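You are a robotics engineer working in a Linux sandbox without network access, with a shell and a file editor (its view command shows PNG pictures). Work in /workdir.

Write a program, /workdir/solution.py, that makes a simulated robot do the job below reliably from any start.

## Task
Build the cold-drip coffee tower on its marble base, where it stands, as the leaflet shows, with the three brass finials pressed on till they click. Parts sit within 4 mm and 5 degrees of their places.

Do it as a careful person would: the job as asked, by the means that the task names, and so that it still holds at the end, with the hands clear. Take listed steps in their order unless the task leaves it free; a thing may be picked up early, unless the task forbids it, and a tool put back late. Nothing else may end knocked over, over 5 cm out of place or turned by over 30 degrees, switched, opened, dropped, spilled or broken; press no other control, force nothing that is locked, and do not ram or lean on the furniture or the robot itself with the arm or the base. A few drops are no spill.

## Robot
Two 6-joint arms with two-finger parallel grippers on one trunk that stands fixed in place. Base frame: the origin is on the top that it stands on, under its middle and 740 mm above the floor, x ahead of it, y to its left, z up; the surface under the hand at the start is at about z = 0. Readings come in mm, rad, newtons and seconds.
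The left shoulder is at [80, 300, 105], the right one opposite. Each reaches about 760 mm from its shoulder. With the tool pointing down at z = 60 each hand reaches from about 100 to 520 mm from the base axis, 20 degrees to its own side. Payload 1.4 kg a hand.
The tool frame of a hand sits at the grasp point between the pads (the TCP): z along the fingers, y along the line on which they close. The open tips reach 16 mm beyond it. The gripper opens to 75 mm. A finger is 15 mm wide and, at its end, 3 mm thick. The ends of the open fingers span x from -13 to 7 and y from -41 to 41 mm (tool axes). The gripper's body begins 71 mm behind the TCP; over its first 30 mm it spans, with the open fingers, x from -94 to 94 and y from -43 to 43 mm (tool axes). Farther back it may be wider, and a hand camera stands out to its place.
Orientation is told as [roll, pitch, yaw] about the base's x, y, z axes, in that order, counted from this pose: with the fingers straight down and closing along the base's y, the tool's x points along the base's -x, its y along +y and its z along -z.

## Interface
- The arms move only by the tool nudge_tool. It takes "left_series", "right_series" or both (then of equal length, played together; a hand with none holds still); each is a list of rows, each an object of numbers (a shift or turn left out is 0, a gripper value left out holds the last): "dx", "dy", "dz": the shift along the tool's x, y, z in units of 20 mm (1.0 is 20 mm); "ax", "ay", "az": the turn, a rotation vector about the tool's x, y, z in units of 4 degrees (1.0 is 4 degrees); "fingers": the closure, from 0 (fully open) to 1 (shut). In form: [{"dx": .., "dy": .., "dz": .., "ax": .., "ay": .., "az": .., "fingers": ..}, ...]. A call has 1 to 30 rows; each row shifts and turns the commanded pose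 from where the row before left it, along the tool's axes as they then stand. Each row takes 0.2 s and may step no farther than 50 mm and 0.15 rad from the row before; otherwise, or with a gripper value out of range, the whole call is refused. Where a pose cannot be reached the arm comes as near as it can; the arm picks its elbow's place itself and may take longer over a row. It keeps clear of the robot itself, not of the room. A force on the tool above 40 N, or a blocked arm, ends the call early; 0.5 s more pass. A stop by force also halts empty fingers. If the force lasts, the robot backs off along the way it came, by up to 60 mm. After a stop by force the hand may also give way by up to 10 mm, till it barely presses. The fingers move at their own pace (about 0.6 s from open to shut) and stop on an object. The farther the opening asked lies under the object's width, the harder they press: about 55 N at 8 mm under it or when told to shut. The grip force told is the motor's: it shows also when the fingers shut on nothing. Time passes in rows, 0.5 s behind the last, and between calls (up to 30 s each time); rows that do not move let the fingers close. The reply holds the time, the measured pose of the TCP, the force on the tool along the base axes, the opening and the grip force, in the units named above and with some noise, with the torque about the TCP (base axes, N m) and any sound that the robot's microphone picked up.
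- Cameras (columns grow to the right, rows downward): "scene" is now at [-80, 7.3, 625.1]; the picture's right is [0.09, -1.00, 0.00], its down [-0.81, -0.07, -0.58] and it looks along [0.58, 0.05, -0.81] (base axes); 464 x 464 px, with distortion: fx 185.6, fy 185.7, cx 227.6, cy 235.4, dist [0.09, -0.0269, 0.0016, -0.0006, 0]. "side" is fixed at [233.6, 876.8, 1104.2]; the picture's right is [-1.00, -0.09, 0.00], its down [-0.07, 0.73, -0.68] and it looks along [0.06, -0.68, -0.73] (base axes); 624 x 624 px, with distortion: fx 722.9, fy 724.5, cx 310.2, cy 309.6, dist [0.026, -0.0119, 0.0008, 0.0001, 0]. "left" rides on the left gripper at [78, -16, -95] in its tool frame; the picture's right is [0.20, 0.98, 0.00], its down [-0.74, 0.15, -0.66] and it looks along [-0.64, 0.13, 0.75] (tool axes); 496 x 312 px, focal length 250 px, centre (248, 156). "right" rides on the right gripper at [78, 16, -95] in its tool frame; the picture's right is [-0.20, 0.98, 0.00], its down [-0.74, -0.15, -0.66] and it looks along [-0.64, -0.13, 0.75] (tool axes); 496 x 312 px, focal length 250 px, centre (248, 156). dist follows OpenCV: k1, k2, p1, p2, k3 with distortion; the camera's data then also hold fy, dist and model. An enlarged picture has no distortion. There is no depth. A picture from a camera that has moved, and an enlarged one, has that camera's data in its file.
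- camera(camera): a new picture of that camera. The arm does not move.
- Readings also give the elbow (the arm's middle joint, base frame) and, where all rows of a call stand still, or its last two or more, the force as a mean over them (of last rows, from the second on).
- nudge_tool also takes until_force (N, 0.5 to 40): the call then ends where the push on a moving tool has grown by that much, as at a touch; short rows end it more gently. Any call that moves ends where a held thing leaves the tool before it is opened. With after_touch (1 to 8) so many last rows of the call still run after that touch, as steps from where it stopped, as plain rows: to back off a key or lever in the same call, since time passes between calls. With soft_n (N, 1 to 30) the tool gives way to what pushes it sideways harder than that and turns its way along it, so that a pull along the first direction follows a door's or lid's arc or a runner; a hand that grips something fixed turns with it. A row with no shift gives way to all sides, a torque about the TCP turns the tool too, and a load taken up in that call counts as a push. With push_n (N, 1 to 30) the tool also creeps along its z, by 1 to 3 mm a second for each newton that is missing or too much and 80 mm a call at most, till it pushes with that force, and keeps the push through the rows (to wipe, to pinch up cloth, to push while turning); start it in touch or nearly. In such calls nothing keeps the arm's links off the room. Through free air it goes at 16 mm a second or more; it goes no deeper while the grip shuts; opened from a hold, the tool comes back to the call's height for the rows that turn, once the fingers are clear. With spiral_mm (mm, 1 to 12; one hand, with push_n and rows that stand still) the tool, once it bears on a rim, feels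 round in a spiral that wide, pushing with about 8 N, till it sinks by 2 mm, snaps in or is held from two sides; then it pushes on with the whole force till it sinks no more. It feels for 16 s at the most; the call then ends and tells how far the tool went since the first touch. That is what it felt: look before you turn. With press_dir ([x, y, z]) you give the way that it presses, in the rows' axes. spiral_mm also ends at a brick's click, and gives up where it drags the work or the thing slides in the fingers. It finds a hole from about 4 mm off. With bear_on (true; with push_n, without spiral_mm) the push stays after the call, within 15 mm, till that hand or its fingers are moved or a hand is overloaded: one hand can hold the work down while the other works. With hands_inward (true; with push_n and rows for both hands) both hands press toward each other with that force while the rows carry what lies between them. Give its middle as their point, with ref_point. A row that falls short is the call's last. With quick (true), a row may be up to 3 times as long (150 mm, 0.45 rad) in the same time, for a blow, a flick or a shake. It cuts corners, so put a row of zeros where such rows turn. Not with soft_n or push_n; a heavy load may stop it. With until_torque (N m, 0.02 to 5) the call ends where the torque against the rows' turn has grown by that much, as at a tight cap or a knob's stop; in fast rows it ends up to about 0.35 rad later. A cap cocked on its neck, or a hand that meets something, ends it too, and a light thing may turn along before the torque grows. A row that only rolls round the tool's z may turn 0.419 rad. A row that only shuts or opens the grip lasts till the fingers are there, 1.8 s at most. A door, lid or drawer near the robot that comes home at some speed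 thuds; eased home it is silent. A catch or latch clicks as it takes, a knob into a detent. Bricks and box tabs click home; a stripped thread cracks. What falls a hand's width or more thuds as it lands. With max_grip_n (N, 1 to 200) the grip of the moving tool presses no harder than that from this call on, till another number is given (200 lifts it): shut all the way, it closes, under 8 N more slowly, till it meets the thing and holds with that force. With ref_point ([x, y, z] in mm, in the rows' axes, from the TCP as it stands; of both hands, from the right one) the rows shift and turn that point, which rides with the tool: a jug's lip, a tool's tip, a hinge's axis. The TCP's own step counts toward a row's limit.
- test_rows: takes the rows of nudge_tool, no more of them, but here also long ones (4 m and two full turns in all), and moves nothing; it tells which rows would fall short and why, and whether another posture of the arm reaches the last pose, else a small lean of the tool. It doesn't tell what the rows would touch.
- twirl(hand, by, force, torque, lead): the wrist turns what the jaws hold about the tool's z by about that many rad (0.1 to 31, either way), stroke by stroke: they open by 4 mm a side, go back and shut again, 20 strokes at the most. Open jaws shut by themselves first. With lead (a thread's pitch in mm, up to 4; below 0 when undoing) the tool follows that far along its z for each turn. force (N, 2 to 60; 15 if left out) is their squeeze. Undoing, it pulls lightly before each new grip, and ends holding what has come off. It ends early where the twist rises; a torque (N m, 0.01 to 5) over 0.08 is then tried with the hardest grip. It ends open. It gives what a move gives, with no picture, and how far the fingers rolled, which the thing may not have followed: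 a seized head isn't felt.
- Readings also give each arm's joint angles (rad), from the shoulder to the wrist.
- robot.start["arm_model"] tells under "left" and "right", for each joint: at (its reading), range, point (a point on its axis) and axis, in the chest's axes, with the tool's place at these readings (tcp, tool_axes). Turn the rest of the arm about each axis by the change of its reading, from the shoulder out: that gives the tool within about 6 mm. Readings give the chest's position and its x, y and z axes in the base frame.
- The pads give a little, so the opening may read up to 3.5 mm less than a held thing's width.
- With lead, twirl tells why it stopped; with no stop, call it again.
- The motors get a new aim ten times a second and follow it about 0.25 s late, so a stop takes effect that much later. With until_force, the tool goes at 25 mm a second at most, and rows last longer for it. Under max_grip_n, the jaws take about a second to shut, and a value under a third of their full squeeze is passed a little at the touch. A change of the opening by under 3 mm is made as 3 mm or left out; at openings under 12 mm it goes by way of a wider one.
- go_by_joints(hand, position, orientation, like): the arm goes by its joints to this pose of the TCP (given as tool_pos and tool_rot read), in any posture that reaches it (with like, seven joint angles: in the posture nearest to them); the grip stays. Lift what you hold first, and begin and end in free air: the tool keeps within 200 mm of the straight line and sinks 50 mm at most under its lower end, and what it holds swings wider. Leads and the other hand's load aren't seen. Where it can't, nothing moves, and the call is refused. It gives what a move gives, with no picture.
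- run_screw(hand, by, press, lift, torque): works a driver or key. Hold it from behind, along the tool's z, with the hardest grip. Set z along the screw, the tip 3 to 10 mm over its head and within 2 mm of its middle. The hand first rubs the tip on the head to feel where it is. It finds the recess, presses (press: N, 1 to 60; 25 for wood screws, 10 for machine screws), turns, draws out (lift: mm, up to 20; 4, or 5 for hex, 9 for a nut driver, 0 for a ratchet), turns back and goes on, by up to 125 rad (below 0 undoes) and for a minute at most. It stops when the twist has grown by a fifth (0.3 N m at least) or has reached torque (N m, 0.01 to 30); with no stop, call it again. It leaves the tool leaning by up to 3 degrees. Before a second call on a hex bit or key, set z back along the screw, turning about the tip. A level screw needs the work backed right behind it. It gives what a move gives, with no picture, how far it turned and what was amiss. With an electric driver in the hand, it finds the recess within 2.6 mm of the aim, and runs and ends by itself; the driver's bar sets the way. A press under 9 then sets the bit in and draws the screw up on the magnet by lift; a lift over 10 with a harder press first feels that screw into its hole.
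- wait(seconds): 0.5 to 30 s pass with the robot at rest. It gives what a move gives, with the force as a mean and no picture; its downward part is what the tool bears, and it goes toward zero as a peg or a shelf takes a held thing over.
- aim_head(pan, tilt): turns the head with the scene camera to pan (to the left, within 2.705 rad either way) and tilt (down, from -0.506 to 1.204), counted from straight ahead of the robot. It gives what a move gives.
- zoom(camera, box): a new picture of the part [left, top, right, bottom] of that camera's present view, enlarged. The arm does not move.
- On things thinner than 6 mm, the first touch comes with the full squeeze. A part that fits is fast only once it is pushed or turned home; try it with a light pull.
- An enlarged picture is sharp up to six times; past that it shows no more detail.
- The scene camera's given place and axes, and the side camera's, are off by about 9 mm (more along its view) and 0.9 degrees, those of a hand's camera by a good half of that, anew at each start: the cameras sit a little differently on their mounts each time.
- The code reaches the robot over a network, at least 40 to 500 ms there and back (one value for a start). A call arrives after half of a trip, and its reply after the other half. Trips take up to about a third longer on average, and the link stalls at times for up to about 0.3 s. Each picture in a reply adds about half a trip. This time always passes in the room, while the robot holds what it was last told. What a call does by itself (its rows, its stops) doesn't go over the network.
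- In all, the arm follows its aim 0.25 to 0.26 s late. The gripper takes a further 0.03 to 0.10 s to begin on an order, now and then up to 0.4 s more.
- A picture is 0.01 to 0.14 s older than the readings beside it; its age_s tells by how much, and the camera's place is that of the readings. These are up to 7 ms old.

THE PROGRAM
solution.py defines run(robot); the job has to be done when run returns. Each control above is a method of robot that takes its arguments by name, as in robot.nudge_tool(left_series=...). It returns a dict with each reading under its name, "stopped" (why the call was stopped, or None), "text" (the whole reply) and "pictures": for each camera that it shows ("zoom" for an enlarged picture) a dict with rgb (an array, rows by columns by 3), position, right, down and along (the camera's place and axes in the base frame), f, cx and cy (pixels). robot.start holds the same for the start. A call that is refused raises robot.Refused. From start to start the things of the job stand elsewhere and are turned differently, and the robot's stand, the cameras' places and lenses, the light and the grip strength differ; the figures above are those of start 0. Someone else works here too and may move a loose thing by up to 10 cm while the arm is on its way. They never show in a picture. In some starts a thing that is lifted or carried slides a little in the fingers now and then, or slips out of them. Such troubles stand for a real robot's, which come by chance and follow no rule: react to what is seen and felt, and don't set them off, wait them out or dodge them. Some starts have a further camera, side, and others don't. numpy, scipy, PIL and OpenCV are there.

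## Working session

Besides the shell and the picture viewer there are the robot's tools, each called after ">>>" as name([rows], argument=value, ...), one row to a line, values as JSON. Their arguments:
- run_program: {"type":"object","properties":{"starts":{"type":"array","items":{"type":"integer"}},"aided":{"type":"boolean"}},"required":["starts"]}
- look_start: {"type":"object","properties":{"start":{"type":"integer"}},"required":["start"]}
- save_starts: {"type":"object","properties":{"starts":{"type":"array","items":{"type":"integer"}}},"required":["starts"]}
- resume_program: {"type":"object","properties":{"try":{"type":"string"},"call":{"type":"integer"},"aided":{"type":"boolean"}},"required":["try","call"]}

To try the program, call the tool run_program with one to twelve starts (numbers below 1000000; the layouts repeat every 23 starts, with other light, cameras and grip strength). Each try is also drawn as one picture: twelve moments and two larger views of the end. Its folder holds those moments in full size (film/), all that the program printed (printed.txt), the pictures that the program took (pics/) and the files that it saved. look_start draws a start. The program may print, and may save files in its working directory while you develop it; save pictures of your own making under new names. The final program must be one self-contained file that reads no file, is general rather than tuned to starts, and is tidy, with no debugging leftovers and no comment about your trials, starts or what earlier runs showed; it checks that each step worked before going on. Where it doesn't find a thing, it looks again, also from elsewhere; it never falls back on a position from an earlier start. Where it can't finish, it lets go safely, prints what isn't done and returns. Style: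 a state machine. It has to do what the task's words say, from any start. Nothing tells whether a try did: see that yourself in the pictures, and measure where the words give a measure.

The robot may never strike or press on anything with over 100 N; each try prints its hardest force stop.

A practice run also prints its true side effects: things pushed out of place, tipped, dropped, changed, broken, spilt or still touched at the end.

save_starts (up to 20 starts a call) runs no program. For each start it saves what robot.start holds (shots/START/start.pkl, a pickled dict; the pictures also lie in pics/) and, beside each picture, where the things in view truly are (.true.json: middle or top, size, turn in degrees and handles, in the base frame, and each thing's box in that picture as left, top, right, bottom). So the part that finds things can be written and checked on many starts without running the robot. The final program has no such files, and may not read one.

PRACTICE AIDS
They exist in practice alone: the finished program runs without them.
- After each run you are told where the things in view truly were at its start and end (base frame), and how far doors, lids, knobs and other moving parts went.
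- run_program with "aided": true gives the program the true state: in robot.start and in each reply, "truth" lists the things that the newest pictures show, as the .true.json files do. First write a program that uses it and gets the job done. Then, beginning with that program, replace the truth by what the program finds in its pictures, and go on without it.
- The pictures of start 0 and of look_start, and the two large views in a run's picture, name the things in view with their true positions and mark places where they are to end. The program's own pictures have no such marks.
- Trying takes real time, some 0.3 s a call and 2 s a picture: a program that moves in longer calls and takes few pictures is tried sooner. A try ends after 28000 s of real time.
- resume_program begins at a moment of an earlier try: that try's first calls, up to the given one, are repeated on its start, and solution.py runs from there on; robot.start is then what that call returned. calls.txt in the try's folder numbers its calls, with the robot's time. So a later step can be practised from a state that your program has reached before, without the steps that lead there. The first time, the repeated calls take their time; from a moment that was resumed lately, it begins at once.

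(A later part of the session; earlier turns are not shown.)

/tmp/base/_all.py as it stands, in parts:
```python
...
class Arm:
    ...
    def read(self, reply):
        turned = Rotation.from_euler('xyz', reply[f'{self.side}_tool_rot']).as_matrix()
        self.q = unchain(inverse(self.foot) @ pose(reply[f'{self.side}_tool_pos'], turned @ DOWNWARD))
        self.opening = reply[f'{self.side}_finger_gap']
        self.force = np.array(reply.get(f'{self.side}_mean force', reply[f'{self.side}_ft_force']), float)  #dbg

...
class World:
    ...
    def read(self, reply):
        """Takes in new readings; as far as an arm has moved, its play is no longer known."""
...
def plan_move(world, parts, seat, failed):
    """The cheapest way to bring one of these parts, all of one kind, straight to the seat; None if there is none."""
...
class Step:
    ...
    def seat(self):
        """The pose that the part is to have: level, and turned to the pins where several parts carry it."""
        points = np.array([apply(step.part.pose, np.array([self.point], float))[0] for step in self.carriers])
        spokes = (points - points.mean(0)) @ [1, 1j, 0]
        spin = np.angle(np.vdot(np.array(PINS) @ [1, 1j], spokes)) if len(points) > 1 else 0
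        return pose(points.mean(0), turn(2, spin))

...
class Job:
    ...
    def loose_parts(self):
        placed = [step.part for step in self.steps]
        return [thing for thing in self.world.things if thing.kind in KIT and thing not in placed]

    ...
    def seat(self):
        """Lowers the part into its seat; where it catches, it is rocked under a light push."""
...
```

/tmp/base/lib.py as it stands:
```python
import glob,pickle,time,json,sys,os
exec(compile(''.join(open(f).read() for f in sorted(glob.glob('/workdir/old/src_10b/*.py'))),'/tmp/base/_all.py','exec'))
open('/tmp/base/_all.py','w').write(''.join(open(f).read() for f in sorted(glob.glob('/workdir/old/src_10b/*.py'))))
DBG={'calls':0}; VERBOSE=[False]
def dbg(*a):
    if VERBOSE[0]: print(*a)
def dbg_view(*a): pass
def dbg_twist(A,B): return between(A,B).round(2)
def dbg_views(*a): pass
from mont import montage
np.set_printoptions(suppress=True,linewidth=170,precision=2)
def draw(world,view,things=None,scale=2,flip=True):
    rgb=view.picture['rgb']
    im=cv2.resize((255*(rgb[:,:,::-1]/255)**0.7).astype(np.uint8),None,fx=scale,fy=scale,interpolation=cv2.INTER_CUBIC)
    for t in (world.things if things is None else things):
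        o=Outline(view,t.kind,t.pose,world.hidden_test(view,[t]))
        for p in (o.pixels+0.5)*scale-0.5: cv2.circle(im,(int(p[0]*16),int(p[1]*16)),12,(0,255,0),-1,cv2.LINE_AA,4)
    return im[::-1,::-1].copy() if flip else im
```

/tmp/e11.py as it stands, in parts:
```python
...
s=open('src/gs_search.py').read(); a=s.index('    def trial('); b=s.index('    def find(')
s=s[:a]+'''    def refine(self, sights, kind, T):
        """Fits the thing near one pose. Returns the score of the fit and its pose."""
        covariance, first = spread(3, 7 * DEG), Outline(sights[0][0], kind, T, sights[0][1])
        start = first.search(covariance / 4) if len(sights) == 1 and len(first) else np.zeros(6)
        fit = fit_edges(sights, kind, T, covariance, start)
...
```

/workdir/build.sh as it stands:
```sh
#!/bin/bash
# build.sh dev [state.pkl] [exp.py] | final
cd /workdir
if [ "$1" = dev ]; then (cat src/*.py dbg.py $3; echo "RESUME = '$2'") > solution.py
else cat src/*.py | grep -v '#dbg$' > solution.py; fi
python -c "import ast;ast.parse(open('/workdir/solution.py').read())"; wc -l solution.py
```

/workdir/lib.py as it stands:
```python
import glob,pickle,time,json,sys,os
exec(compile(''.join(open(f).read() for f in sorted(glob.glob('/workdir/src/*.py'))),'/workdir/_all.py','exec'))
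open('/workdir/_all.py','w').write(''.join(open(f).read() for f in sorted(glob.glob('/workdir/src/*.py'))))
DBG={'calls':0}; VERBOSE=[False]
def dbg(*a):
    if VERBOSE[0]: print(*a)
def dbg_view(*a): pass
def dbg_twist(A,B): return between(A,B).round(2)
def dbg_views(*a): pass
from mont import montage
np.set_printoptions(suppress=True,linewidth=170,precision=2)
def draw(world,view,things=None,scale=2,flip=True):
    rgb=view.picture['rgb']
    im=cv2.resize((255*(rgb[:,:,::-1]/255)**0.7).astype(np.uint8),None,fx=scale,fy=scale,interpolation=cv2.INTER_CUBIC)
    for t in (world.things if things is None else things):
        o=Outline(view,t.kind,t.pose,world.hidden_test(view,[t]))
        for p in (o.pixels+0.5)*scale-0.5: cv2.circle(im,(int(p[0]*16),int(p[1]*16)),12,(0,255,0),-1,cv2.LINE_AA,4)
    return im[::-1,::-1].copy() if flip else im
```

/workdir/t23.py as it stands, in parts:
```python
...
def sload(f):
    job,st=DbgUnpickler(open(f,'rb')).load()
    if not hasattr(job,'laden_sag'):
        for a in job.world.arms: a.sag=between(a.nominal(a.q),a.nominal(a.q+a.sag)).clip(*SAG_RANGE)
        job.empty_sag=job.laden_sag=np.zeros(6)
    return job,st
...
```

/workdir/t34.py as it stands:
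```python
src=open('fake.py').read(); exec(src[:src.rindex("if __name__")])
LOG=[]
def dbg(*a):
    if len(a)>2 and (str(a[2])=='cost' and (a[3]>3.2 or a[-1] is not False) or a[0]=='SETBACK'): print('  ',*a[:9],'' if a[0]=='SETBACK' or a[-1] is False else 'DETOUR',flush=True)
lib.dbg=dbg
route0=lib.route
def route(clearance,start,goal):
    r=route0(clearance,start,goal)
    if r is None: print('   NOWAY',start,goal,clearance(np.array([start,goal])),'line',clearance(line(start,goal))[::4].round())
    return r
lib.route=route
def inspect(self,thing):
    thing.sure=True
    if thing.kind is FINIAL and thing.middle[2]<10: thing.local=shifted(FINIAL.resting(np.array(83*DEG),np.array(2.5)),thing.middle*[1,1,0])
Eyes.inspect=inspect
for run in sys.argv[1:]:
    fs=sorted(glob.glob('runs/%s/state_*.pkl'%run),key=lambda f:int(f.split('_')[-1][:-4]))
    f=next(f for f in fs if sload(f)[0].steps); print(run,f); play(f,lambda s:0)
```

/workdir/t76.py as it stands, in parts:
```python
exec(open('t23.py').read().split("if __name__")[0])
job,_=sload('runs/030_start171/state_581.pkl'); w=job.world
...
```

```bash
cd /workdir; cat t23.py | head -30; cat > t80.py <<'EOF'
exec(open('t23.py').read().split("if __name__")[0])
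for run in sys.argv[1:]:
    out=[]
    for f in [run+'/'+n for n in sorted(os.listdir(run),key=lambda n:(len(n),n)) if n.startswith('state')]:
        job,st=sload(f); w=job.world
        if st!='CHOOSE' or not job.steps: continue
        step=next((s for s in job.steps if not s.part),None)
        if not step: continue
        parts=[t for t in job.loose_parts() if t.kind is step.kind]
        if not parts: continue
        p=plan_move(w,parts,step.seat(),[]); out.append('%s %s'%(step.name[:9],p and '%s%.1f'%(p.arm.side[0],p.cost)))
    print(run,len(w.mat.kind.tubes),'; '.join(out),flush=True)
EOF
cp t23.py t80.py /tmp/base/; sed -i "s#open('t23.py')#open('/tmp/base/t23.py')#" /tmp/base/t80.py; (python /tmp/base/t80.py runs/030_start172 runs/030_start179 > /tmp/c.txt 2>&1 &); python t80.py runs/030_start172 runs/030_start179; sleep 10; cat /tmp/c.txt
```

```text
from lib import *
class DbgUnpickler(pickle.Unpickler):
    def persistent_load(self, k): return globals()[k]
def sload(f):
    job,st=DbgUnpickler(open(f,'rb')).load()
    if not hasattr(job,'laden_sag'):
        for a in job.world.arms: a.sag=between(a.nominal(a.q),a.nominal(a.q+a.sag)).clip(*SAG_RANGE)
        job.empty_sag=job.laden_sag=np.zeros(6)
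    return job,st
if __name__=='__main__':
    job,st=sload('runs/017_start5/state_693.pkl'); w=job.world
    step=next(s for s in job.steps if not s.part); part=[t for t in job.loose_parts() if t.kind is FINIAL][0]
    print(part.pose, step.seat())
    for t in w.things: print(t.kind.name,t.middle.round(),t.pose[:3,2])
    for arm in w.arms:
        on=arrival(w,arm,part,step.seat(),HANDLING[FINIAL]); s=station(w,arm,part,part.pose)
        print(arm.side,'onward slants',[(round(SLANTS[i]/DEG),round(on[0,i].min(),1)) for i in range(len(SLANTS)) if np.isfinite(on[0,i]).any()])
        print(arm.side,'station slants',[(round(SLANTS[i]/DEG),round(s[0,i].min(),1)) for i in range(len(SLANTS)) if np.isfinite(s[0,i]).any()])
runs/030_start172 8 carafe l0.6; carafe l0.6; carafe l0.6; carafe l0.6; carafe l0.6; long post l1.1; long post r1.0; long post l0.9; lower she l0.6; brew cup l0.5; brew cup l0.5; filter di l1.7; drip scre r2.0; short pos l0.9; short pos l0.8; short pos r0.7; upper she r1.6; finial 1 r2.3; finial 2 r2.5; finial 3 r2.8; water tan r1.0; lid r4.4
runs/030_start179 8 carafe l0.7; carafe l0.7; carafe l0.7; carafe l0.7; carafe l0.7; long post l1.2; long post r1.1; long post l0.9; lower she l0.6; lower she l0.6; brew cup l0.5; filter di l1.2; drip scre r3.1; drip scre r3.1; drip scre r3.2; short pos l0.8; short pos l0.8; short pos r0.8; upper she l0.8; finial 1 l2.1; finial 2 r2.2; finial 3 r2.7; water tan r1.1; lid None; lid l1.9; lid l1.8
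runs/030_start172 10 carafe l0.6; carafe l0.6; carafe l0.6; carafe l0.6; carafe l0.6; long post l1.1; long post r1.0; long post l0.9; lower she l0.6; brew cup l0.5; brew cup l0.5; filter di l1.7; drip scre r2.0; short pos l0.9; short pos l0.8; short pos r0.7; upper she r1.6; finial 1 r2.3; finial 2 r2.5; finial 3 r2.8; water tan r1.0; lid r4.4
runs/030_start179 10 carafe l0.7; carafe l0.7; carafe l0.7; carafe l0.7; carafe l0.7; long post l1.2; long post r1.1; long post l0.9; lower she l0.6; lower she l0.6; brew cup l0.5; filter di l1.2; drip scre r3.1; drip scre r3.1; drip scre r3.2; short pos l0.8; short pos l0.8; short pos r0.8; upper she l0.8; finial 1 l2.1; finial 2 r2.2; finial 3 r2.7; water tan r1.1; lid None; lid l1.9; lid l1.8
```

```bash
cd /workdir; cat t67.py | head -30; cp -r src old/src_11; ./build.sh dev; timeout 500 python fake.py 2>&1 | tail -5
```

```text
src=open('t34.py').read(); exec(src[:src.index("for run in sys.argv")])
gone={'n':0}
def look(self,arm,things,points=None,leeway=None):
    self.hands.call('wait',seconds=.5)
    out={t:0.8 for t in things}
    for t in things:
        if t.kind is TANK and t.middle[2]>250 and gone['n']<5 and any(a.held and a.held.kind is LID for a in self.world.arms): out[t]=0.1; gone['n']+=1
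    return out
Eyes.look=look
def dbg_state(job,state): print('[%s %s]'%(state.name,job.step.name),end=' ')
lib.dbg_state=dbg_state
play('runs/025_start75/state_776.pkl',lambda s:0)
2476 solution.py
The tower is built.
calls 644 time 1601 cpu 53
The tower is built.
calls 40 time 1671 cpu 54
```

>>> run_program(starts=[183,184,185,186,187,188,189,190,191,192,193,194])

```text
start 183: the program ran to its end; ended at 1661 s after 900 calls; force stops 0; side effects: none; picture: runs/031_start183/film.png
truly, at the start (base frame, mm): long post middle [308.0, 192.0, 79.0], turned -90.0 degrees; short post middle [308.0, -92.0, 71.0], turned -90.0 degrees; long post middle [362.0, 192.0, 79.0], turned -90.0 degrees; short post middle [362.0, -92.0, 71.0], turned -90.0 degrees; long post middle [416.0, 192.0, 79.0], turned -90.0 degrees; short post middle [416.0, -92.0, 71.0], turned -90.0 degrees; round shelf middle [360.0, 322.0, 25.0], turned -90.0 degrees; round shelf middle [360.0, -222.0, 25.0], turned -90.0 degrees; carafe middle [508.0, 210.0, 54.0], turned -90.0 degrees; brew cup middle [508.0, 305.0, 59.0], turned -90.0 degrees; water tank middle [508.0, -110.0, 68.0], turned -90.0 degrees; filter disc middle [540.0, 430.0, 30.0], turned -83.0 degrees; drip screen middle [508.0, -288.0, 19.0], turned -90.0 degrees; tank lid middle [508.0, -199.0, 25.0], turned -90.0 degrees; brass finial middle [221.0, -63.0, 11.0], turned 133.0 degrees; marble base middle [430.0, 50.0, 24.0], turned -90.0 degrees
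truly, at the end (base frame, mm): long post middle [492.0, 50.0, 99.0], turned -121.0 degrees; short post middle [492.0, 50.0, 221.0], turned -75.0 degrees; long post middle [399.0, -4.0, 99.0], turned -88.0 degrees; short post middle [399.0, 103.0, 221.0], turned -86.0 degrees; long post middle [399.0, 103.0, 99.0], turned -107.0 degrees; round shelf middle [431.0, 49.0, 153.0], turned -90.0 degrees; round shelf middle [430.0, 49.0, 268.0], turned -90.0 degrees; carafe middle [429.0, 49.0, 74.0], turned -61.0 degrees; brew cup middle [430.0, 49.0, 171.0], turned -121.0 degrees; water tank middle [429.0, 50.0, 295.0], turned -58.0 degrees; filter disc middle [430.0, 49.0, 186.0], turned -125.0 degrees; drip screen middle [430.0, 49.0, 222.0], turned 15.0 degrees; tank lid middle [430.0, 50.0, 359.0], turned -104.0 degrees; brass finial middle [493.0, 50.0, 286.0], turned 107.0 degrees; brass finial middle [399.0, -4.0, 286.0], turned -106.0 degrees; brass finial middle [399.0, 103.0, 286.0], turned 120.0 degrees
The tower is built.

start 184: the program ran to its end; ended at 1691 s after 842 calls; force stops 0; side effects: none; picture: runs/031_start184/film.png
truly, at the start (base frame, mm): long post middle [308.0, 192.0, 79.0], turned -90.0 degrees; short post middle [308.0, -92.0, 71.0], turned -90.0 degrees; long post middle [362.0, 192.0, 79.0], turned -90.0 degrees; short post middle [362.0, -92.0, 71.0], turned -90.0 degrees; long post middle [416.0, 192.0, 79.0], turned -90.0 degrees; short post middle [416.0, -92.0, 71.0], turned -90.0 degrees; round shelf middle [360.0, 322.0, 25.0], turned -90.0 degrees; round shelf middle [360.0, -222.0, 25.0], turned -90.0 degrees; carafe middle [508.0, 210.0, 54.0], turned -90.0 degrees; brew cup middle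 [508.0, 305.0, 59.0], turned -90.0 degrees; water tank middle [508.0, -110.0, 68.0], turned -90.0 degrees; filter disc middle [494.0, 381.0, 32.0], turned -47.0 degrees; drip screen middle [508.0, -288.0, 19.0], turned -90.0 degrees; tank lid middle [632.0, -222.0, 17.0], turned 76.0 degrees; brass finial middle [237.0, 236.0, 11.0], turned 116.0 degrees; brass finial middle [242.0, 112.0, 11.0], turned 6.0 degrees
truly, at the end (base frame, mm): long post middle [492.0, 50.0, 99.0], turned -89.0 degrees; short post middle [492.0, 50.0, 221.0], turned -77.0 degrees; long post middle [399.0, -4.0, 99.0], turned -104.0 degrees; short post middle [399.0, 103.0, 221.0], turned -104.0 degrees; long post middle [399.0, 104.0, 99.0], turned -106.0 degrees; short post middle [400.0, -4.0, 221.0], turned -65.0 degrees; round shelf middle [430.0, 50.0, 153.0], turned -90.0 degrees; round shelf middle [429.0, 49.0, 268.0], turned -90.0 degrees; carafe middle [431.0, 49.0, 74.0], turned -75.0 degrees; brew cup middle [429.0, 49.0, 171.0], turned -118.0 degrees; water tank middle [430.0, 50.0, 295.0], turned -59.0 degrees; filter disc middle [430.0, 48.0, 186.0], turned -91.0 degrees; drip screen middle [430.0, 49.0, 222.0], turned 15.0 degrees; tank lid middle [430.0, 49.0, 359.0], turned 76.0 degrees; brass finial middle [492.0, 50.0, 286.0], turned 115.0 degrees; brass finial middle [399.0, 103.0, 286.0], turned 120.0 degrees
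The tower is built.

start 185: the program ran to its end; ended at 1567 s after 832 calls; force stops 0; side effects: none; picture: runs/031_start185/film.png
truly, at the start (base frame, mm): long post middle [308.0, 92.0, 79.0], turned -90.0 degrees; short post middle [308.0, -192.0, 71.0], turned -90.0 degrees; long post middle [362.0, 92.0, 79.0], turned -90.0 degrees; short post middle [362.0, -192.0, 71.0], turned -90.0 degrees; long post middle [416.0, 92.0, 79.0], turned -90.0 degrees; short post middle [416.0, -192.0, 71.0], turned -90.0 degrees; round shelf middle [360.0, 222.0, 25.0], turned -90.0 degrees; round shelf middle [360.0, -322.0, 25.0], turned -90.0 degrees; carafe middle [501.0, 97.0, 54.0], turned -80.0 degrees; brew cup middle [508.0, 205.0, 59.0], turned -90.0 degrees; water tank middle [508.0, -210.0, 68.0], turned -90.0 degrees; filter disc middle [513.0, 329.0, 30.0], turned 81.0 degrees; drip screen middle [508.0, -388.0, 19.0], turned -90.0 degrees; tank lid middle [636.0, -363.0, 17.0], turned 141.0 degrees; brass finial middle [226.0, 83.0, 11.0], turned -128.0 degrees; brass finial middle [252.0, -66.0, 11.0], turned 20.0 degrees
truly, at the end (base frame, mm): long post middle [493.0, -50.0, 99.0], turned -119.0 degrees; short post middle [493.0, -50.0, 221.0], turned -76.0 degrees; long post middle [399.0, -104.0, 99.0], turned -91.0 degrees; short post middle [399.0, 4.0, 221.0], turned -74.0 degrees; long post middle [399.0, 4.0, 99.0], turned -107.0 degrees; short post middle [399.0, -104.0, 221.0], turned -76.0 degrees; round shelf middle [430.0, -50.0, 268.0], turned -90.0 degrees; round shelf middle [430.0, -50.0, 153.0], turned -90.0 degrees; carafe middle [430.0, -50.0, 74.0], turned -125.0 degrees; brew cup middle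 [430.0, -51.0, 171.0], turned -123.0 degrees; water tank middle [430.0, -49.0, 295.0], turned -74.0 degrees; filter disc middle [429.0, -51.0, 186.0], turned -39.0 degrees; drip screen middle [430.0, -51.0, 222.0], turned -1.0 degrees; tank lid middle [429.0, -50.0, 359.0], turned 172.0 degrees; brass finial middle [399.0, 4.0, 286.0], turned 168.0 degrees; brass finial middle [399.0, -104.0, 286.0], turned 163.0 degrees
The tower is built.

start 186: the program ran to its end; ended at 1400 s after 786 calls; force stops 0; side effects: none; picture: runs/031_start186/film.png
truly, at the start (base frame, mm): long post middle [308.0, 142.0, 79.0], turned -90.0 degrees; short post middle [308.0, -142.0, 71.0], turned -90.0 degrees; long post middle [362.0, 142.0, 79.0], turned -90.0 degrees; short post middle [362.0, -142.0, 71.0], turned -90.0 degrees; long post middle [416.0, 142.0, 79.0], turned -90.0 degrees; short post middle [416.0, -142.0, 71.0], turned -90.0 degrees; round shelf middle [360.0, 272.0, 25.0], turned -90.0 degrees; round shelf middle [360.0, -272.0, 25.0], turned -90.0 degrees; carafe middle [508.0, 160.0, 54.0], turned -90.0 degrees; brew cup middle [508.0, 255.0, 59.0], turned -90.0 degrees; water tank middle [508.0, -160.0, 68.0], turned -90.0 degrees; filter disc middle [501.0, 368.0, 32.0], turned -177.0 degrees; drip screen middle [508.0, -338.0, 19.0], turned -90.0 degrees; tank lid middle [546.0, -244.0, 25.0], turned 28.0 degrees; brass finial middle [206.0, 136.0, 11.0], turned -160.0 degrees; brass finial middle [231.0, 50.0, 11.0], turned -172.0 degrees
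truly, at the end (base frame, mm): long post middle [492.0, 0.0, 99.0], turned -90.0 degrees; short post middle [492.0, 0.0, 221.0], turned -75.0 degrees; long post middle [399.0, -54.0, 99.0], turned -90.0 degrees; short post middle [399.0, 53.0, 221.0], turned -91.0 degrees; long post middle [399.0, 53.0, 99.0], turned -105.0 degrees; short post middle [399.0, -54.0, 221.0], turned -86.0 degrees; round shelf middle [430.0, -1.0, 268.0], turned -90.0 degrees; round shelf middle [430.0, -1.0, 153.0], turned -90.0 degrees; carafe middle [429.0, -1.0, 74.0], turned -60.0 degrees; brew cup middle [429.0, 0.0, 171.0], turned -118.0 degrees; water tank middle [429.0, 0.0, 295.0], turned -61.0 degrees; filter disc middle [427.0, 0.0, 186.0], turned 168.0 degrees; drip screen middle [428.0, -1.0, 222.0], turned 15.0 degrees; tank lid middle [429.0, 0.0, 359.0], turned 58.0 degrees; brass finial middle [492.0, 0.0, 286.0], turned 105.0 degrees; brass finial middle [399.0, -54.0, 286.0], turned -104.0 degrees
The tower is built.

start 187: the program ran to its end; ended at 1519 s after 788 calls; force stops 0; side effects: none; picture: runs/031_start187/film.png
truly, at the start (base frame, mm): long post middle [308.0, 142.0, 79.0], turned -90.0 degrees; short post middle [308.0, -142.0, 71.0], turned -90.0 degrees; long post middle [362.0, 142.0, 79.0], turned -90.0 degrees; short post middle [362.0, -142.0, 71.0], turned -90.0 degrees; long post middle [416.0, 142.0, 79.0], turned -90.0 degrees; short post middle [416.0, -142.0, 71.0], turned -90.0 degrees; round shelf middle [360.0, 272.0, 25.0], turned -90.0 degrees; round shelf middle [360.0, -272.0, 25.0], turned -90.0 degrees; carafe middle [486.0, 168.0, 54.0], turned -180.0 degrees; brew cup middle [504.0,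 334.0, 53.0], turned 17.0 degrees; water tank middle [508.0, -160.0, 68.0], turned -90.0 degrees; filter disc middle [572.0, 52.0, 29.0], turned -91.0 degrees; drip screen middle [486.0, -333.0, 19.0], turned -85.0 degrees; tank lid middle [532.0, -243.0, 25.0], turned 109.0 degrees; brass finial middle [242.0, 67.0, 11.0], turned 179.0 degrees; brass finial middle [236.0, 131.0, 11.0], turned -71.0 degrees
truly, at the end (base frame, mm): long post middle [492.0, 0.0, 99.0], turned -89.0 degrees; short post middle [492.0, 0.0, 221.0], turned -60.0 degrees; long post middle [399.0, -54.0, 99.0], turned -89.0 degrees; short post middle [399.0, 54.0, 221.0], turned -103.0 degrees; long post middle [399.0, 54.0, 99.0], turned -105.0 degrees; short post middle [399.0, -53.0, 221.0], turned -57.0 degrees; round shelf middle [430.0, 0.0, 153.0], turned -90.0 degrees; round shelf middle [429.0, 0.0, 268.0], turned -90.0 degrees; carafe middle [430.0, 0.0, 74.0], turned -150.0 degrees; brew cup middle [429.0, 0.0, 171.0], turned -27.0 degrees; water tank middle [429.0, 1.0, 295.0], turned -59.0 degrees; filter disc middle [429.0, 0.0, 186.0], turned -76.0 degrees; drip screen middle [429.0, 1.0, 222.0], turned 20.0 degrees; tank lid middle [429.0, 1.0, 359.0], turned 140.0 degrees; brass finial middle [399.0, 54.0, 286.0], turned 119.0 degrees; brass finial middle [399.0, -54.0, 286.0], turned -106.0 degrees
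The tower is built.

start 188: the program ran to its end; ended at 1595 s after 892 calls; force stops 0; side effects: none; picture: runs/031_start188/film.png
truly, at the start (base frame, mm): long post middle [258.0, 242.0, 79.0], turned -90.0 degrees; short post middle [258.0, -42.0, 71.0], turned -90.0 degrees; long post middle [324.0, 234.0, 79.0], turned -89.0 degrees; short post middle [312.0, -42.0, 71.0], turned -90.0 degrees; long post middle [366.0, 242.0, 79.0], turned -90.0 degrees; short post middle [366.0, -42.0, 71.0], turned -90.0 degrees; round shelf middle [310.0, 372.0, 25.0], turned -90.0 degrees; round shelf middle [310.0, -172.0, 25.0], turned -90.0 degrees; carafe middle [458.0, 260.0, 54.0], turned -90.0 degrees; brew cup middle [458.0, 355.0, 59.0], turned -90.0 degrees; water tank middle [458.0, -60.0, 68.0], turned -90.0 degrees; filter disc middle [480.0, 457.0, 32.0], turned -29.0 degrees; drip screen middle [458.0, -238.0, 19.0], turned -90.0 degrees; tank lid middle [480.0, -143.0, 25.0], turned 24.0 degrees; brass finial middle [206.0, 270.0, 11.0], turned 10.0 degrees; brass finial middle [183.0, 115.0, 11.0], turned -55.0 degrees
truly, at the end (base frame, mm): long post middle [349.0, 47.0, 99.0], turned -165.0 degrees; short post middle [442.0, 100.0, 221.0], turned -75.0 degrees; long post middle [442.0, 100.0, 99.0], turned -118.0 degrees; short post middle [349.0, 153.0, 221.0], turned -90.0 degrees; long post middle [349.0, 154.0, 99.0], turned -121.0 degrees; short post middle [349.0, 46.0, 221.0], turned -59.0 degrees; round shelf middle [380.0, 99.0, 153.0], turned -90.0 degrees; round shelf middle [379.0, 99.0, 268.0], turned -90.0 degrees; carafe middle [381.0, 99.0, 74.0], turned -90.0 degrees; brew cup middle [381.0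, 98.0, 171.0], turned -133.0 degrees; water tank middle [379.0, 100.0, 295.0], turned -59.0 degrees; filter disc middle [380.0, 98.0, 186.0], turned -89.0 degrees; drip screen middle [381.0, 99.0, 222.0], turned 15.0 degrees; tank lid middle [379.0, 100.0, 359.0], turned -4.0 degrees; brass finial middle [349.0, 46.0, 286.0], turned -79.0 degrees; brass finial middle [442.0, 100.0, 286.0], turned -90.0 degrees
The tower is built.

start 189: the program ran to its end; ended at 1610 s after 821 calls; force stops 0; side effects: none; picture: runs/031_start189/film.png
truly, at the start (base frame, mm): long post middle [308.0, 142.0, 79.0], turned -90.0 degrees; short post middle [308.0, -142.0, 71.0], turned -90.0 degrees; long post middle [362.0, 142.0, 79.0], turned -90.0 degrees; short post middle [362.0, -142.0, 71.0], turned -90.0 degrees; long post middle [416.0, 142.0, 79.0], turned -90.0 degrees; short post middle [416.0, -142.0, 71.0], turned -90.0 degrees; round shelf middle [360.0, 272.0, 25.0], turned -90.0 degrees; round shelf middle [360.0, -272.0, 25.0], turned -90.0 degrees; carafe middle [508.0, 160.0, 54.0], turned -90.0 degrees; brew cup middle [508.0, 255.0, 59.0], turned -90.0 degrees; water tank middle [508.0, -160.0, 68.0], turned -90.0 degrees; filter disc middle [568.0, 378.0, 29.0], turned -139.0 degrees; drip screen middle [508.0, -338.0, 19.0], turned -90.0 degrees; tank lid middle [535.0, -248.0, 25.0], turned -159.0 degrees; brass finial middle [241.0, 85.0, 11.0], turned 52.0 degrees; brass finial middle [265.0, 3.0, 11.0], turned 169.0 degrees
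truly, at the end (base frame, mm): long post middle [492.0, 0.0, 99.0], turned -89.0 degrees; short post middle [492.0, 0.0, 221.0], turned -74.0 degrees; long post middle [399.0, -54.0, 99.0], turned -90.0 degrees; short post middle [399.0, 53.0, 221.0], turned -98.0 degrees; long post middle [399.0, 53.0, 99.0], turned -105.0 degrees; short post middle [399.0, -54.0, 221.0], turned -74.0 degrees; round shelf middle [430.0, -1.0, 153.0], turned -90.0 degrees; round shelf middle [429.0, 0.0, 268.0], turned -90.0 degrees; carafe middle [431.0, -2.0, 74.0], turned -60.0 degrees; brew cup middle [429.0, 0.0, 171.0], turned -121.0 degrees; water tank middle [428.0, 0.0, 295.0], turned -75.0 degrees; filter disc middle [427.0, 0.0, 186.0], turned 173.0 degrees; drip screen middle [429.0, 1.0, 222.0], turned 0.0 degrees; tank lid middle [428.0, -1.0, 359.0], turned -129.0 degrees; brass finial middle [399.0, 53.0, 286.0], turned 117.0 degrees; brass finial middle [399.0, -54.0, 286.0], turned -136.0 degrees
short post 3: the right arm was stopped on its way
short post 3: the part has slipped out of the fingers
finial 1: the part does not go into its place
The tower is built.

start 190: the program ran to its end; ended at 2664 s after 1309 calls; force stops 0; side effects: none; picture: runs/031_start190/film.png
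truly, at the start (base frame, mm): long post middle [308.0, 142.0, 79.0], turned -90.0 degrees; short post middle [308.0, -142.0, 71.0], turned -90.0 degrees; long post middle [362.0, 142.0, 79.0], turned -90.0 degrees; short post middle [362.0, -142.0, 71.0], turned -90.0 degrees; long post middle [416.0, 142.0, 79.0], turned -90.0 degrees; short post middle [416.0, -142.0, 71.0], turned -90.0 degrees; round shelf middle [360.0, 272.0, 25.0], turned -90.0 degrees; round shelf middle [357.0, -273.0, 25.0], turned -91.0 degrees; carafe middle [508.0, 160.0, 54.0], turned -90.0 degrees; brew cup middle [508.0, 255.0, 59.0], turned -90.0 degrees; water tank middle [479.0, -265.0, 36.0], turned -16.0 degrees; filter disc middle [504.0, 365.0, 32.0], turned 6.0 degrees; drip screen middle [508.0, -338.0, 19.0], turned -90.0 degrees; tank lid middle [574.0, -236.0, 21.0], turned 169.0 degrees; brass finial middle [301.0, 56.0, 21.0], turned 90.0 degrees; brass finial middle [250.0, 24.0, 11.0], turned 39.0 degrees
truly, at the end (base frame, mm): long post middle [493.0, 1.0, 99.0], turned -90.0 degrees; short post middle [493.0, 1.0, 221.0], turned -75.0 degrees; long post middle [400.0, -53.0, 99.0], turned -89.0 degrees; short post middle [400.0, 55.0, 221.0], turned -92.0 degrees; long post middle [399.0, 54.0, 99.0], turned -106.0 degrees; short post middle [400.0, -53.0, 221.0], turned -60.0 degrees; round shelf middle [431.0, 1.0, 268.0], turned -90.0 degrees; round shelf middle [430.0, 1.0, 153.0], turned -90.0 degrees; carafe middle [431.0, -1.0, 74.0], turned -62.0 degrees; brew cup middle [430.0, 0.0, 171.0], turned -132.0 degrees; water tank middle [430.0, 1.0, 295.0], turned -80.0 degrees; filter disc middle [430.0, -1.0, 186.0], turned -24.0 degrees; drip screen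 middle [430.0, -1.0, 222.0], turned 0.0 degrees; tank lid middle [430.0, 1.0, 359.0], turned 151.0 degrees; brass finial middle [400.0, 55.0, 286.0], turned 104.0 degrees; brass finial middle [400.0, -53.0, 286.0], turned 163.0 degrees
lid: the part does not go into its place
lid: the part does not go into its place
lid: the part does not go into its place
lid: what is to bear the part is not as it was
water tank: the part sits askew
lid: what is to bear the part is not as it was
lid: what is to bear the part is not as it was
water tank: the part sits askew
water tank: the part is not in its place
water tank: the part has slid in the fingers
water tank: the part is not where it was
The tower is built.

start 191: the program ran to its end; ended at 1702 s after 815 calls; force stops 0; side effects: none; picture: runs/031_start191/film.png
truly, at the start (base frame, mm): long post middle [308.0, 142.0, 79.0], turned -90.0 degrees; short post middle [308.0, -142.0, 71.0], turned -90.0 degrees; long post middle [362.0, 142.0, 79.0], turned -90.0 degrees; short post middle [362.0, -142.0, 71.0], turned -90.0 degrees; long post middle [416.0, 142.0, 79.0], turned -90.0 degrees; short post middle [416.0, -142.0, 71.0], turned -90.0 degrees; round shelf middle [360.0, 272.0, 25.0], turned -90.0 degrees; round shelf middle [360.0, -272.0, 25.0], turned -90.0 degrees; carafe middle [508.0, 160.0, 54.0], turned -90.0 degrees; brew cup middle [564.0, 65.0, 45.0], turned 171.0 degrees; water tank middle [508.0, -160.0, 68.0], turned -90.0 degrees; filter disc middle [552.0, 342.0, 32.0], turned -60.0 degrees; drip screen middle [508.0, -338.0, 19.0], turned -90.0 degrees; tank lid middle [494.0, -253.0, 25.0], turned 25.0 degrees; brass finial middle [224.0, 183.0, 11.0],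 turned -13.0 degrees; brass finial middle [239.0, 2.0, 11.0], turned -175.0 degrees
truly, at the end (base frame, mm): long post middle [492.0, 0.0, 99.0], turned -90.0 degrees; short post middle [492.0, 0.0, 221.0], turned -77.0 degrees; long post middle [399.0, -53.0, 99.0], turned -149.0 degrees; short post middle [399.0, 54.0, 221.0], turned -89.0 degrees; long post middle [399.0, 54.0, 99.0], turned -105.0 degrees; short post middle [399.0, -53.0, 221.0], turned -59.0 degrees; round shelf middle [430.0, 0.0, 153.0], turned -90.0 degrees; round shelf middle [429.0, 0.0, 268.0], turned -90.0 degrees; carafe middle [430.0, -1.0, 74.0], turned -61.0 degrees; brew cup middle [429.0, -1.0, 171.0], turned -174.0 degrees; water tank middle [428.0, 0.0, 295.0], turned -59.0 degrees; filter disc middle [427.0, -1.0, 186.0], turned -121.0 degrees; drip screen middle [428.0, -2.0, 222.0], turned 14.0 degrees; tank lid middle [428.0, -1.0, 359.0], turned 58.0 degrees; brass finial middle [399.0, -53.0, 286.0], turned -177.0 degrees; brass finial middle [399.0, 54.0, 286.0], turned 118.0 degrees
The tower is built.

start 192: the program ran to its end; ended at 1544 s after 828 calls; force stops 0; side effects: none; picture: runs/031_start192/film.png
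truly, at the start (base frame, mm): long post middle [308.0, 92.0, 79.0], turned -90.0 degrees; short post middle [308.0, -192.0, 71.0], turned -90.0 degrees; long post middle [362.0, 92.0, 79.0], turned -90.0 degrees; short post middle [362.0, -192.0, 71.0], turned -90.0 degrees; long post middle [416.0, 92.0, 79.0], turned -90.0 degrees; short post middle [416.0, -192.0, 71.0], turned -90.0 degrees; round shelf middle [360.0, 222.0, 25.0], turned -90.0 degrees; round shelf middle [360.0, -322.0, 25.0], turned -90.0 degrees; carafe middle [508.0, 110.0, 54.0], turned -90.0 degrees; brew cup middle [508.0, 205.0, 59.0], turned -90.0 degrees; water tank middle [508.0, -210.0, 68.0], turned -90.0 degrees; filter disc middle [488.0, 317.0, 32.0], turned 42.0 degrees; drip screen middle [508.0, -388.0, 19.0], turned -90.0 degrees; tank lid middle [541.0, -303.0, 25.0], turned 143.0 degrees; brass finial middle [187.0, 88.0, 11.0], turned 132.0 degrees; brass finial middle [253.0, 69.0, 11.0], turned -165.0 degrees
truly, at the end (base frame, mm): long post middle [492.0, -50.0, 99.0], turned -120.0 degrees; short post middle [492.0, -50.0, 221.0], turned -90.0 degrees; long post middle [399.0, -104.0, 99.0], turned -87.0 degrees; short post middle [399.0, 3.0, 221.0], turned -90.0 degrees; long post middle [399.0, 3.0, 99.0], turned -120.0 degrees; short post middle [399.0, -104.0, 221.0], turned -75.0 degrees; round shelf middle [430.0, -51.0, 268.0], turned -90.0 degrees; round shelf middle [430.0, -50.0, 153.0], turned -90.0 degrees; carafe middle [431.0, -51.0, 74.0], turned -60.0 degrees; brew cup middle [429.0, -51.0, 171.0], turned -121.0 degrees; water tank middle [430.0, -51.0, 295.0], turned -77.0 degrees; filter disc middle [430.0, -51.0, 186.0], turned 11.0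 degrees; drip screen middle [429.0, -50.0, 222.0], turned 0.0 degrees; tank lid middle [429.0, -51.0, 359.0], turned 157.0 degrees; brass finial middle [492.0, -50.0, 286.0], turned 103.0 degrees; brass finial middle [399.0, -104.0, 286.0], turned -167.0 degrees
finial 2: the right hand was stopped
finial 2: the part has slipped out of the fingers
The tower is built.

start 193: the simulator could not run this start; take another

start 194: the program ran to its end; ended at 1346 s after 766 calls; force stops 0; side effects: none; picture: runs/031_start194/film.png
truly, at the start (base frame, mm): long post middle [308.0, 142.0, 79.0], turned -90.0 degrees; short post middle [308.0, -142.0, 71.0], turned -90.0 degrees; long post middle [362.0, 142.0, 79.0], turned -90.0 degrees; short post middle [362.0, -142.0, 71.0], turned -90.0 degrees; long post middle [416.0, 142.0, 79.0], turned -90.0 degrees; short post middle [416.0, -142.0, 71.0], turned -90.0 degrees; round shelf middle [360.0, 272.0, 25.0], turned -90.0 degrees; round shelf middle [360.0, -272.0, 25.0], turned -90.0 degrees; carafe middle [508.0, 160.0, 54.0], turned -90.0 degrees; brew cup middle [508.0, 255.0, 59.0], turned -90.0 degrees; water tank middle [508.0, -160.0, 68.0], turned -90.0 degrees; filter disc middle [532.0, 368.0, 32.0], turned -125.0 degrees; drip screen middle [538.0, -336.0, 19.0], turned 93.0 degrees; tank lid middle [508.0, -249.0, 25.0], turned -90.0 degrees; brass finial middle [236.0, 12.0, 11.0], turned 68.0 degrees; brass finial middle [192.0, 167.0, 11.0], turned 60.0 degrees
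truly, at the end (base frame, mm): long post middle [492.0, 0.0, 99.0], turned -89.0 degrees; short post middle [492.0, -1.0, 221.0], turned -75.0 degrees; long post middle [399.0, -54.0, 99.0], turned -89.0 degrees; short post middle [399.0, 53.0, 221.0], turned -92.0 degrees; long post middle [399.0, 53.0, 99.0], turned -105.0 degrees; short post middle [399.0, -54.0, 221.0], turned -66.0 degrees; round shelf middle [430.0, -1.0, 153.0], turned -90.0 degrees; round shelf middle [429.0, -1.0, 268.0], turned -90.0 degrees; carafe middle [431.0, -1.0, 74.0], turned -60.0 degrees; brew cup middle [429.0, -1.0, 171.0], turned -136.0 degrees; water tank middle [429.0, -1.0, 295.0], turned -59.0 degrees; filter disc middle [429.0, -1.0, 186.0], turned -169.0 degrees; drip screen middle [429.0, 0.0, 222.0], turned -178.0 degrees; tank lid middle [428.0, -2.0, 359.0], turned -59.0 degrees; brass finial middle [399.0, 53.0, 286.0], turned 105.0 degrees; brass finial middle [492.0, -1.0, 286.0], turned 103.0 degrees
The tower is built.
```

```bash
cd /workdir; grep -n "" runs/031_start190/log.txt | awk -F: '$1>0' | grep -n "lid\|SETBACK" | head -40; wc -l runs/031_start190/log.txt
```

```text
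20:20:   holder lid 0
21:21:   holder lid 8.599371088427048
22:22:   trial lid [19, 19, 19, 19, 19] colour 0.62 (array([ 569., -240.,   18.]), array([ 0.19, -0.01,  0.98]))
36:36:   v001 l lock 0.78 carafe:0.70 shelf:0.81 long:0.81 long:0.84 lid:0.78 long:0.85 brew:0.76 finial:0.85
37:37:   v002 l lock 0.77 carafe:0.67 shelf:0.85 long:0.82 lid:0.69 long:0.85 long:0.85 brew:0.75 short:0.81 finial:0.80
42:42:   v007 l lock 0.81 shelf:0.85 long:0.82 shelf:0.84 short:0.79 short:0.78 carafe:0.68 short:0.76 lid:0.74 long:0.80 long:0.83 finial:0.77 finial:0.86 water:0.76 filter:0.86 brew:0.83
43:43:   v008 l lock 0.77 shelf:0.80 short:0.82 lid:0.72 short:0.77 short:0.79 long:0.83 water:0.77 long:0.87 finial:0.84 finial:0.79 long:0.87 finial:0.81 carafe:0.68 shelf:0.79
44:44:   v009 r lock 0.8 lid:0.80 short:0.86 short:0.86 water:0.75 short:0.87 carafe:0.69 shelf:0.76 finial:0.83
46:46:   v011 r lock 0.8 shelf:0.84 lid:0.76 water:0.76 short:0.87 finial:0.78 short:0.89 short:0.88 carafe:0.65
47:47:   v012 r lock 0.78 shelf:0.84 lid:0.80 water:0.68 short:0.89
50:50:   v015 r lock 0.79 shelf:0.85 shelf:0.84 carafe:0.70 long:0.84 long:0.82 short:0.82 long:0.82 finial:0.82 short:0.77 short:0.83 brew:0.76 finial:0.84 finial:0.78 lid:0.80 filter:0.83
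113:113:   v043 l lock 0.74 carafe:0.73 marble:0.75 brew:0.80 long:0.87 lid:0.67 water:0.70 short:0.85 shelf:0.84
151:151:   v054 l lock 0.79 shelf:0.85 long:0.83 long:0.84 short:0.87 brew:0.79 short:0.84 short:0.86 water:0.49 long:0.87 shelf:0.80 lid:0.83
406:406:   v125 r lock 0.66 water:0.73 lid:0.62
449:449:   v138 l lock 0.81 short:0.88 short:0.87 short:0.88 marble:0.72 water:0.80 lid:0.75
491:491:   v149 l lock 0.75 short:0.88 marble:0.64 long:0.85 short:0.87 water:0.64 lid:0.77
529:529:   v160 r lock 0.73 marble:0.76 short:0.87 carafe:0.75 long:0.78 water:0.64 lid:0.76 shelf:0.80
736:736:   v215 r lock 0.5 water:0.63 lid:0.75
780:780:lid right cost 2.5 slant 60 from [ 569. -241.   20.] [0.2  0.   0.98] rest False
782:782:   v227 r lock 0.76 lid:0.81
787:787:   v228 r lock 0.74 lid:0.74
795:795:   v229 r lock 0.83 lid:0.78
798:798:   v230 r lock 0.58 lid:0.80 water:0.58
799:799:   v231 l lock 0.62 lid:0.84 water:0.60 shelf:0.86
804:804:   v232 r lock 0.57 lid:0.80 water:0.57
805:805:   v233 l lock 0.59 lid:0.85 water:0.60 shelf:0.86
819:819:SETBACK lid the part does not go into its place
821:821:   v234 r lock 0.55 lid:0.79
823:823:   v235 r lock 0.56 lid:0.80 water:0.54
824:824:   v236 l lock 0.6 lid:0.76 water:0.56 shelf:0.89
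829:829:   v237 r lock 0.56 lid:0.78 water:0.57
830:830:   v238 l lock 0.6 lid:0.78 water:0.57 shelf:0.89
843:843:SETBACK lid the part does not go into its place
845:845:   v239 r lock 0.59 lid:0.79
847:847:   v240 r lock 0.56 lid:0.80 water:0.58
848:848:   v241 l lock 0.65 lid:0.80 water:0.60 shelf:0.86
853:853:   v242 r lock 0.56 lid:0.80 water:0.56
854:854:   v243 l lock 0.67 lid:0.81 water:0.63 shelf:0.86
867:867:SETBACK lid the part does not go into its place
869:869:   v244 r lock 0.54 lid:0.79
1243 runs/031_start190/log.txt
```

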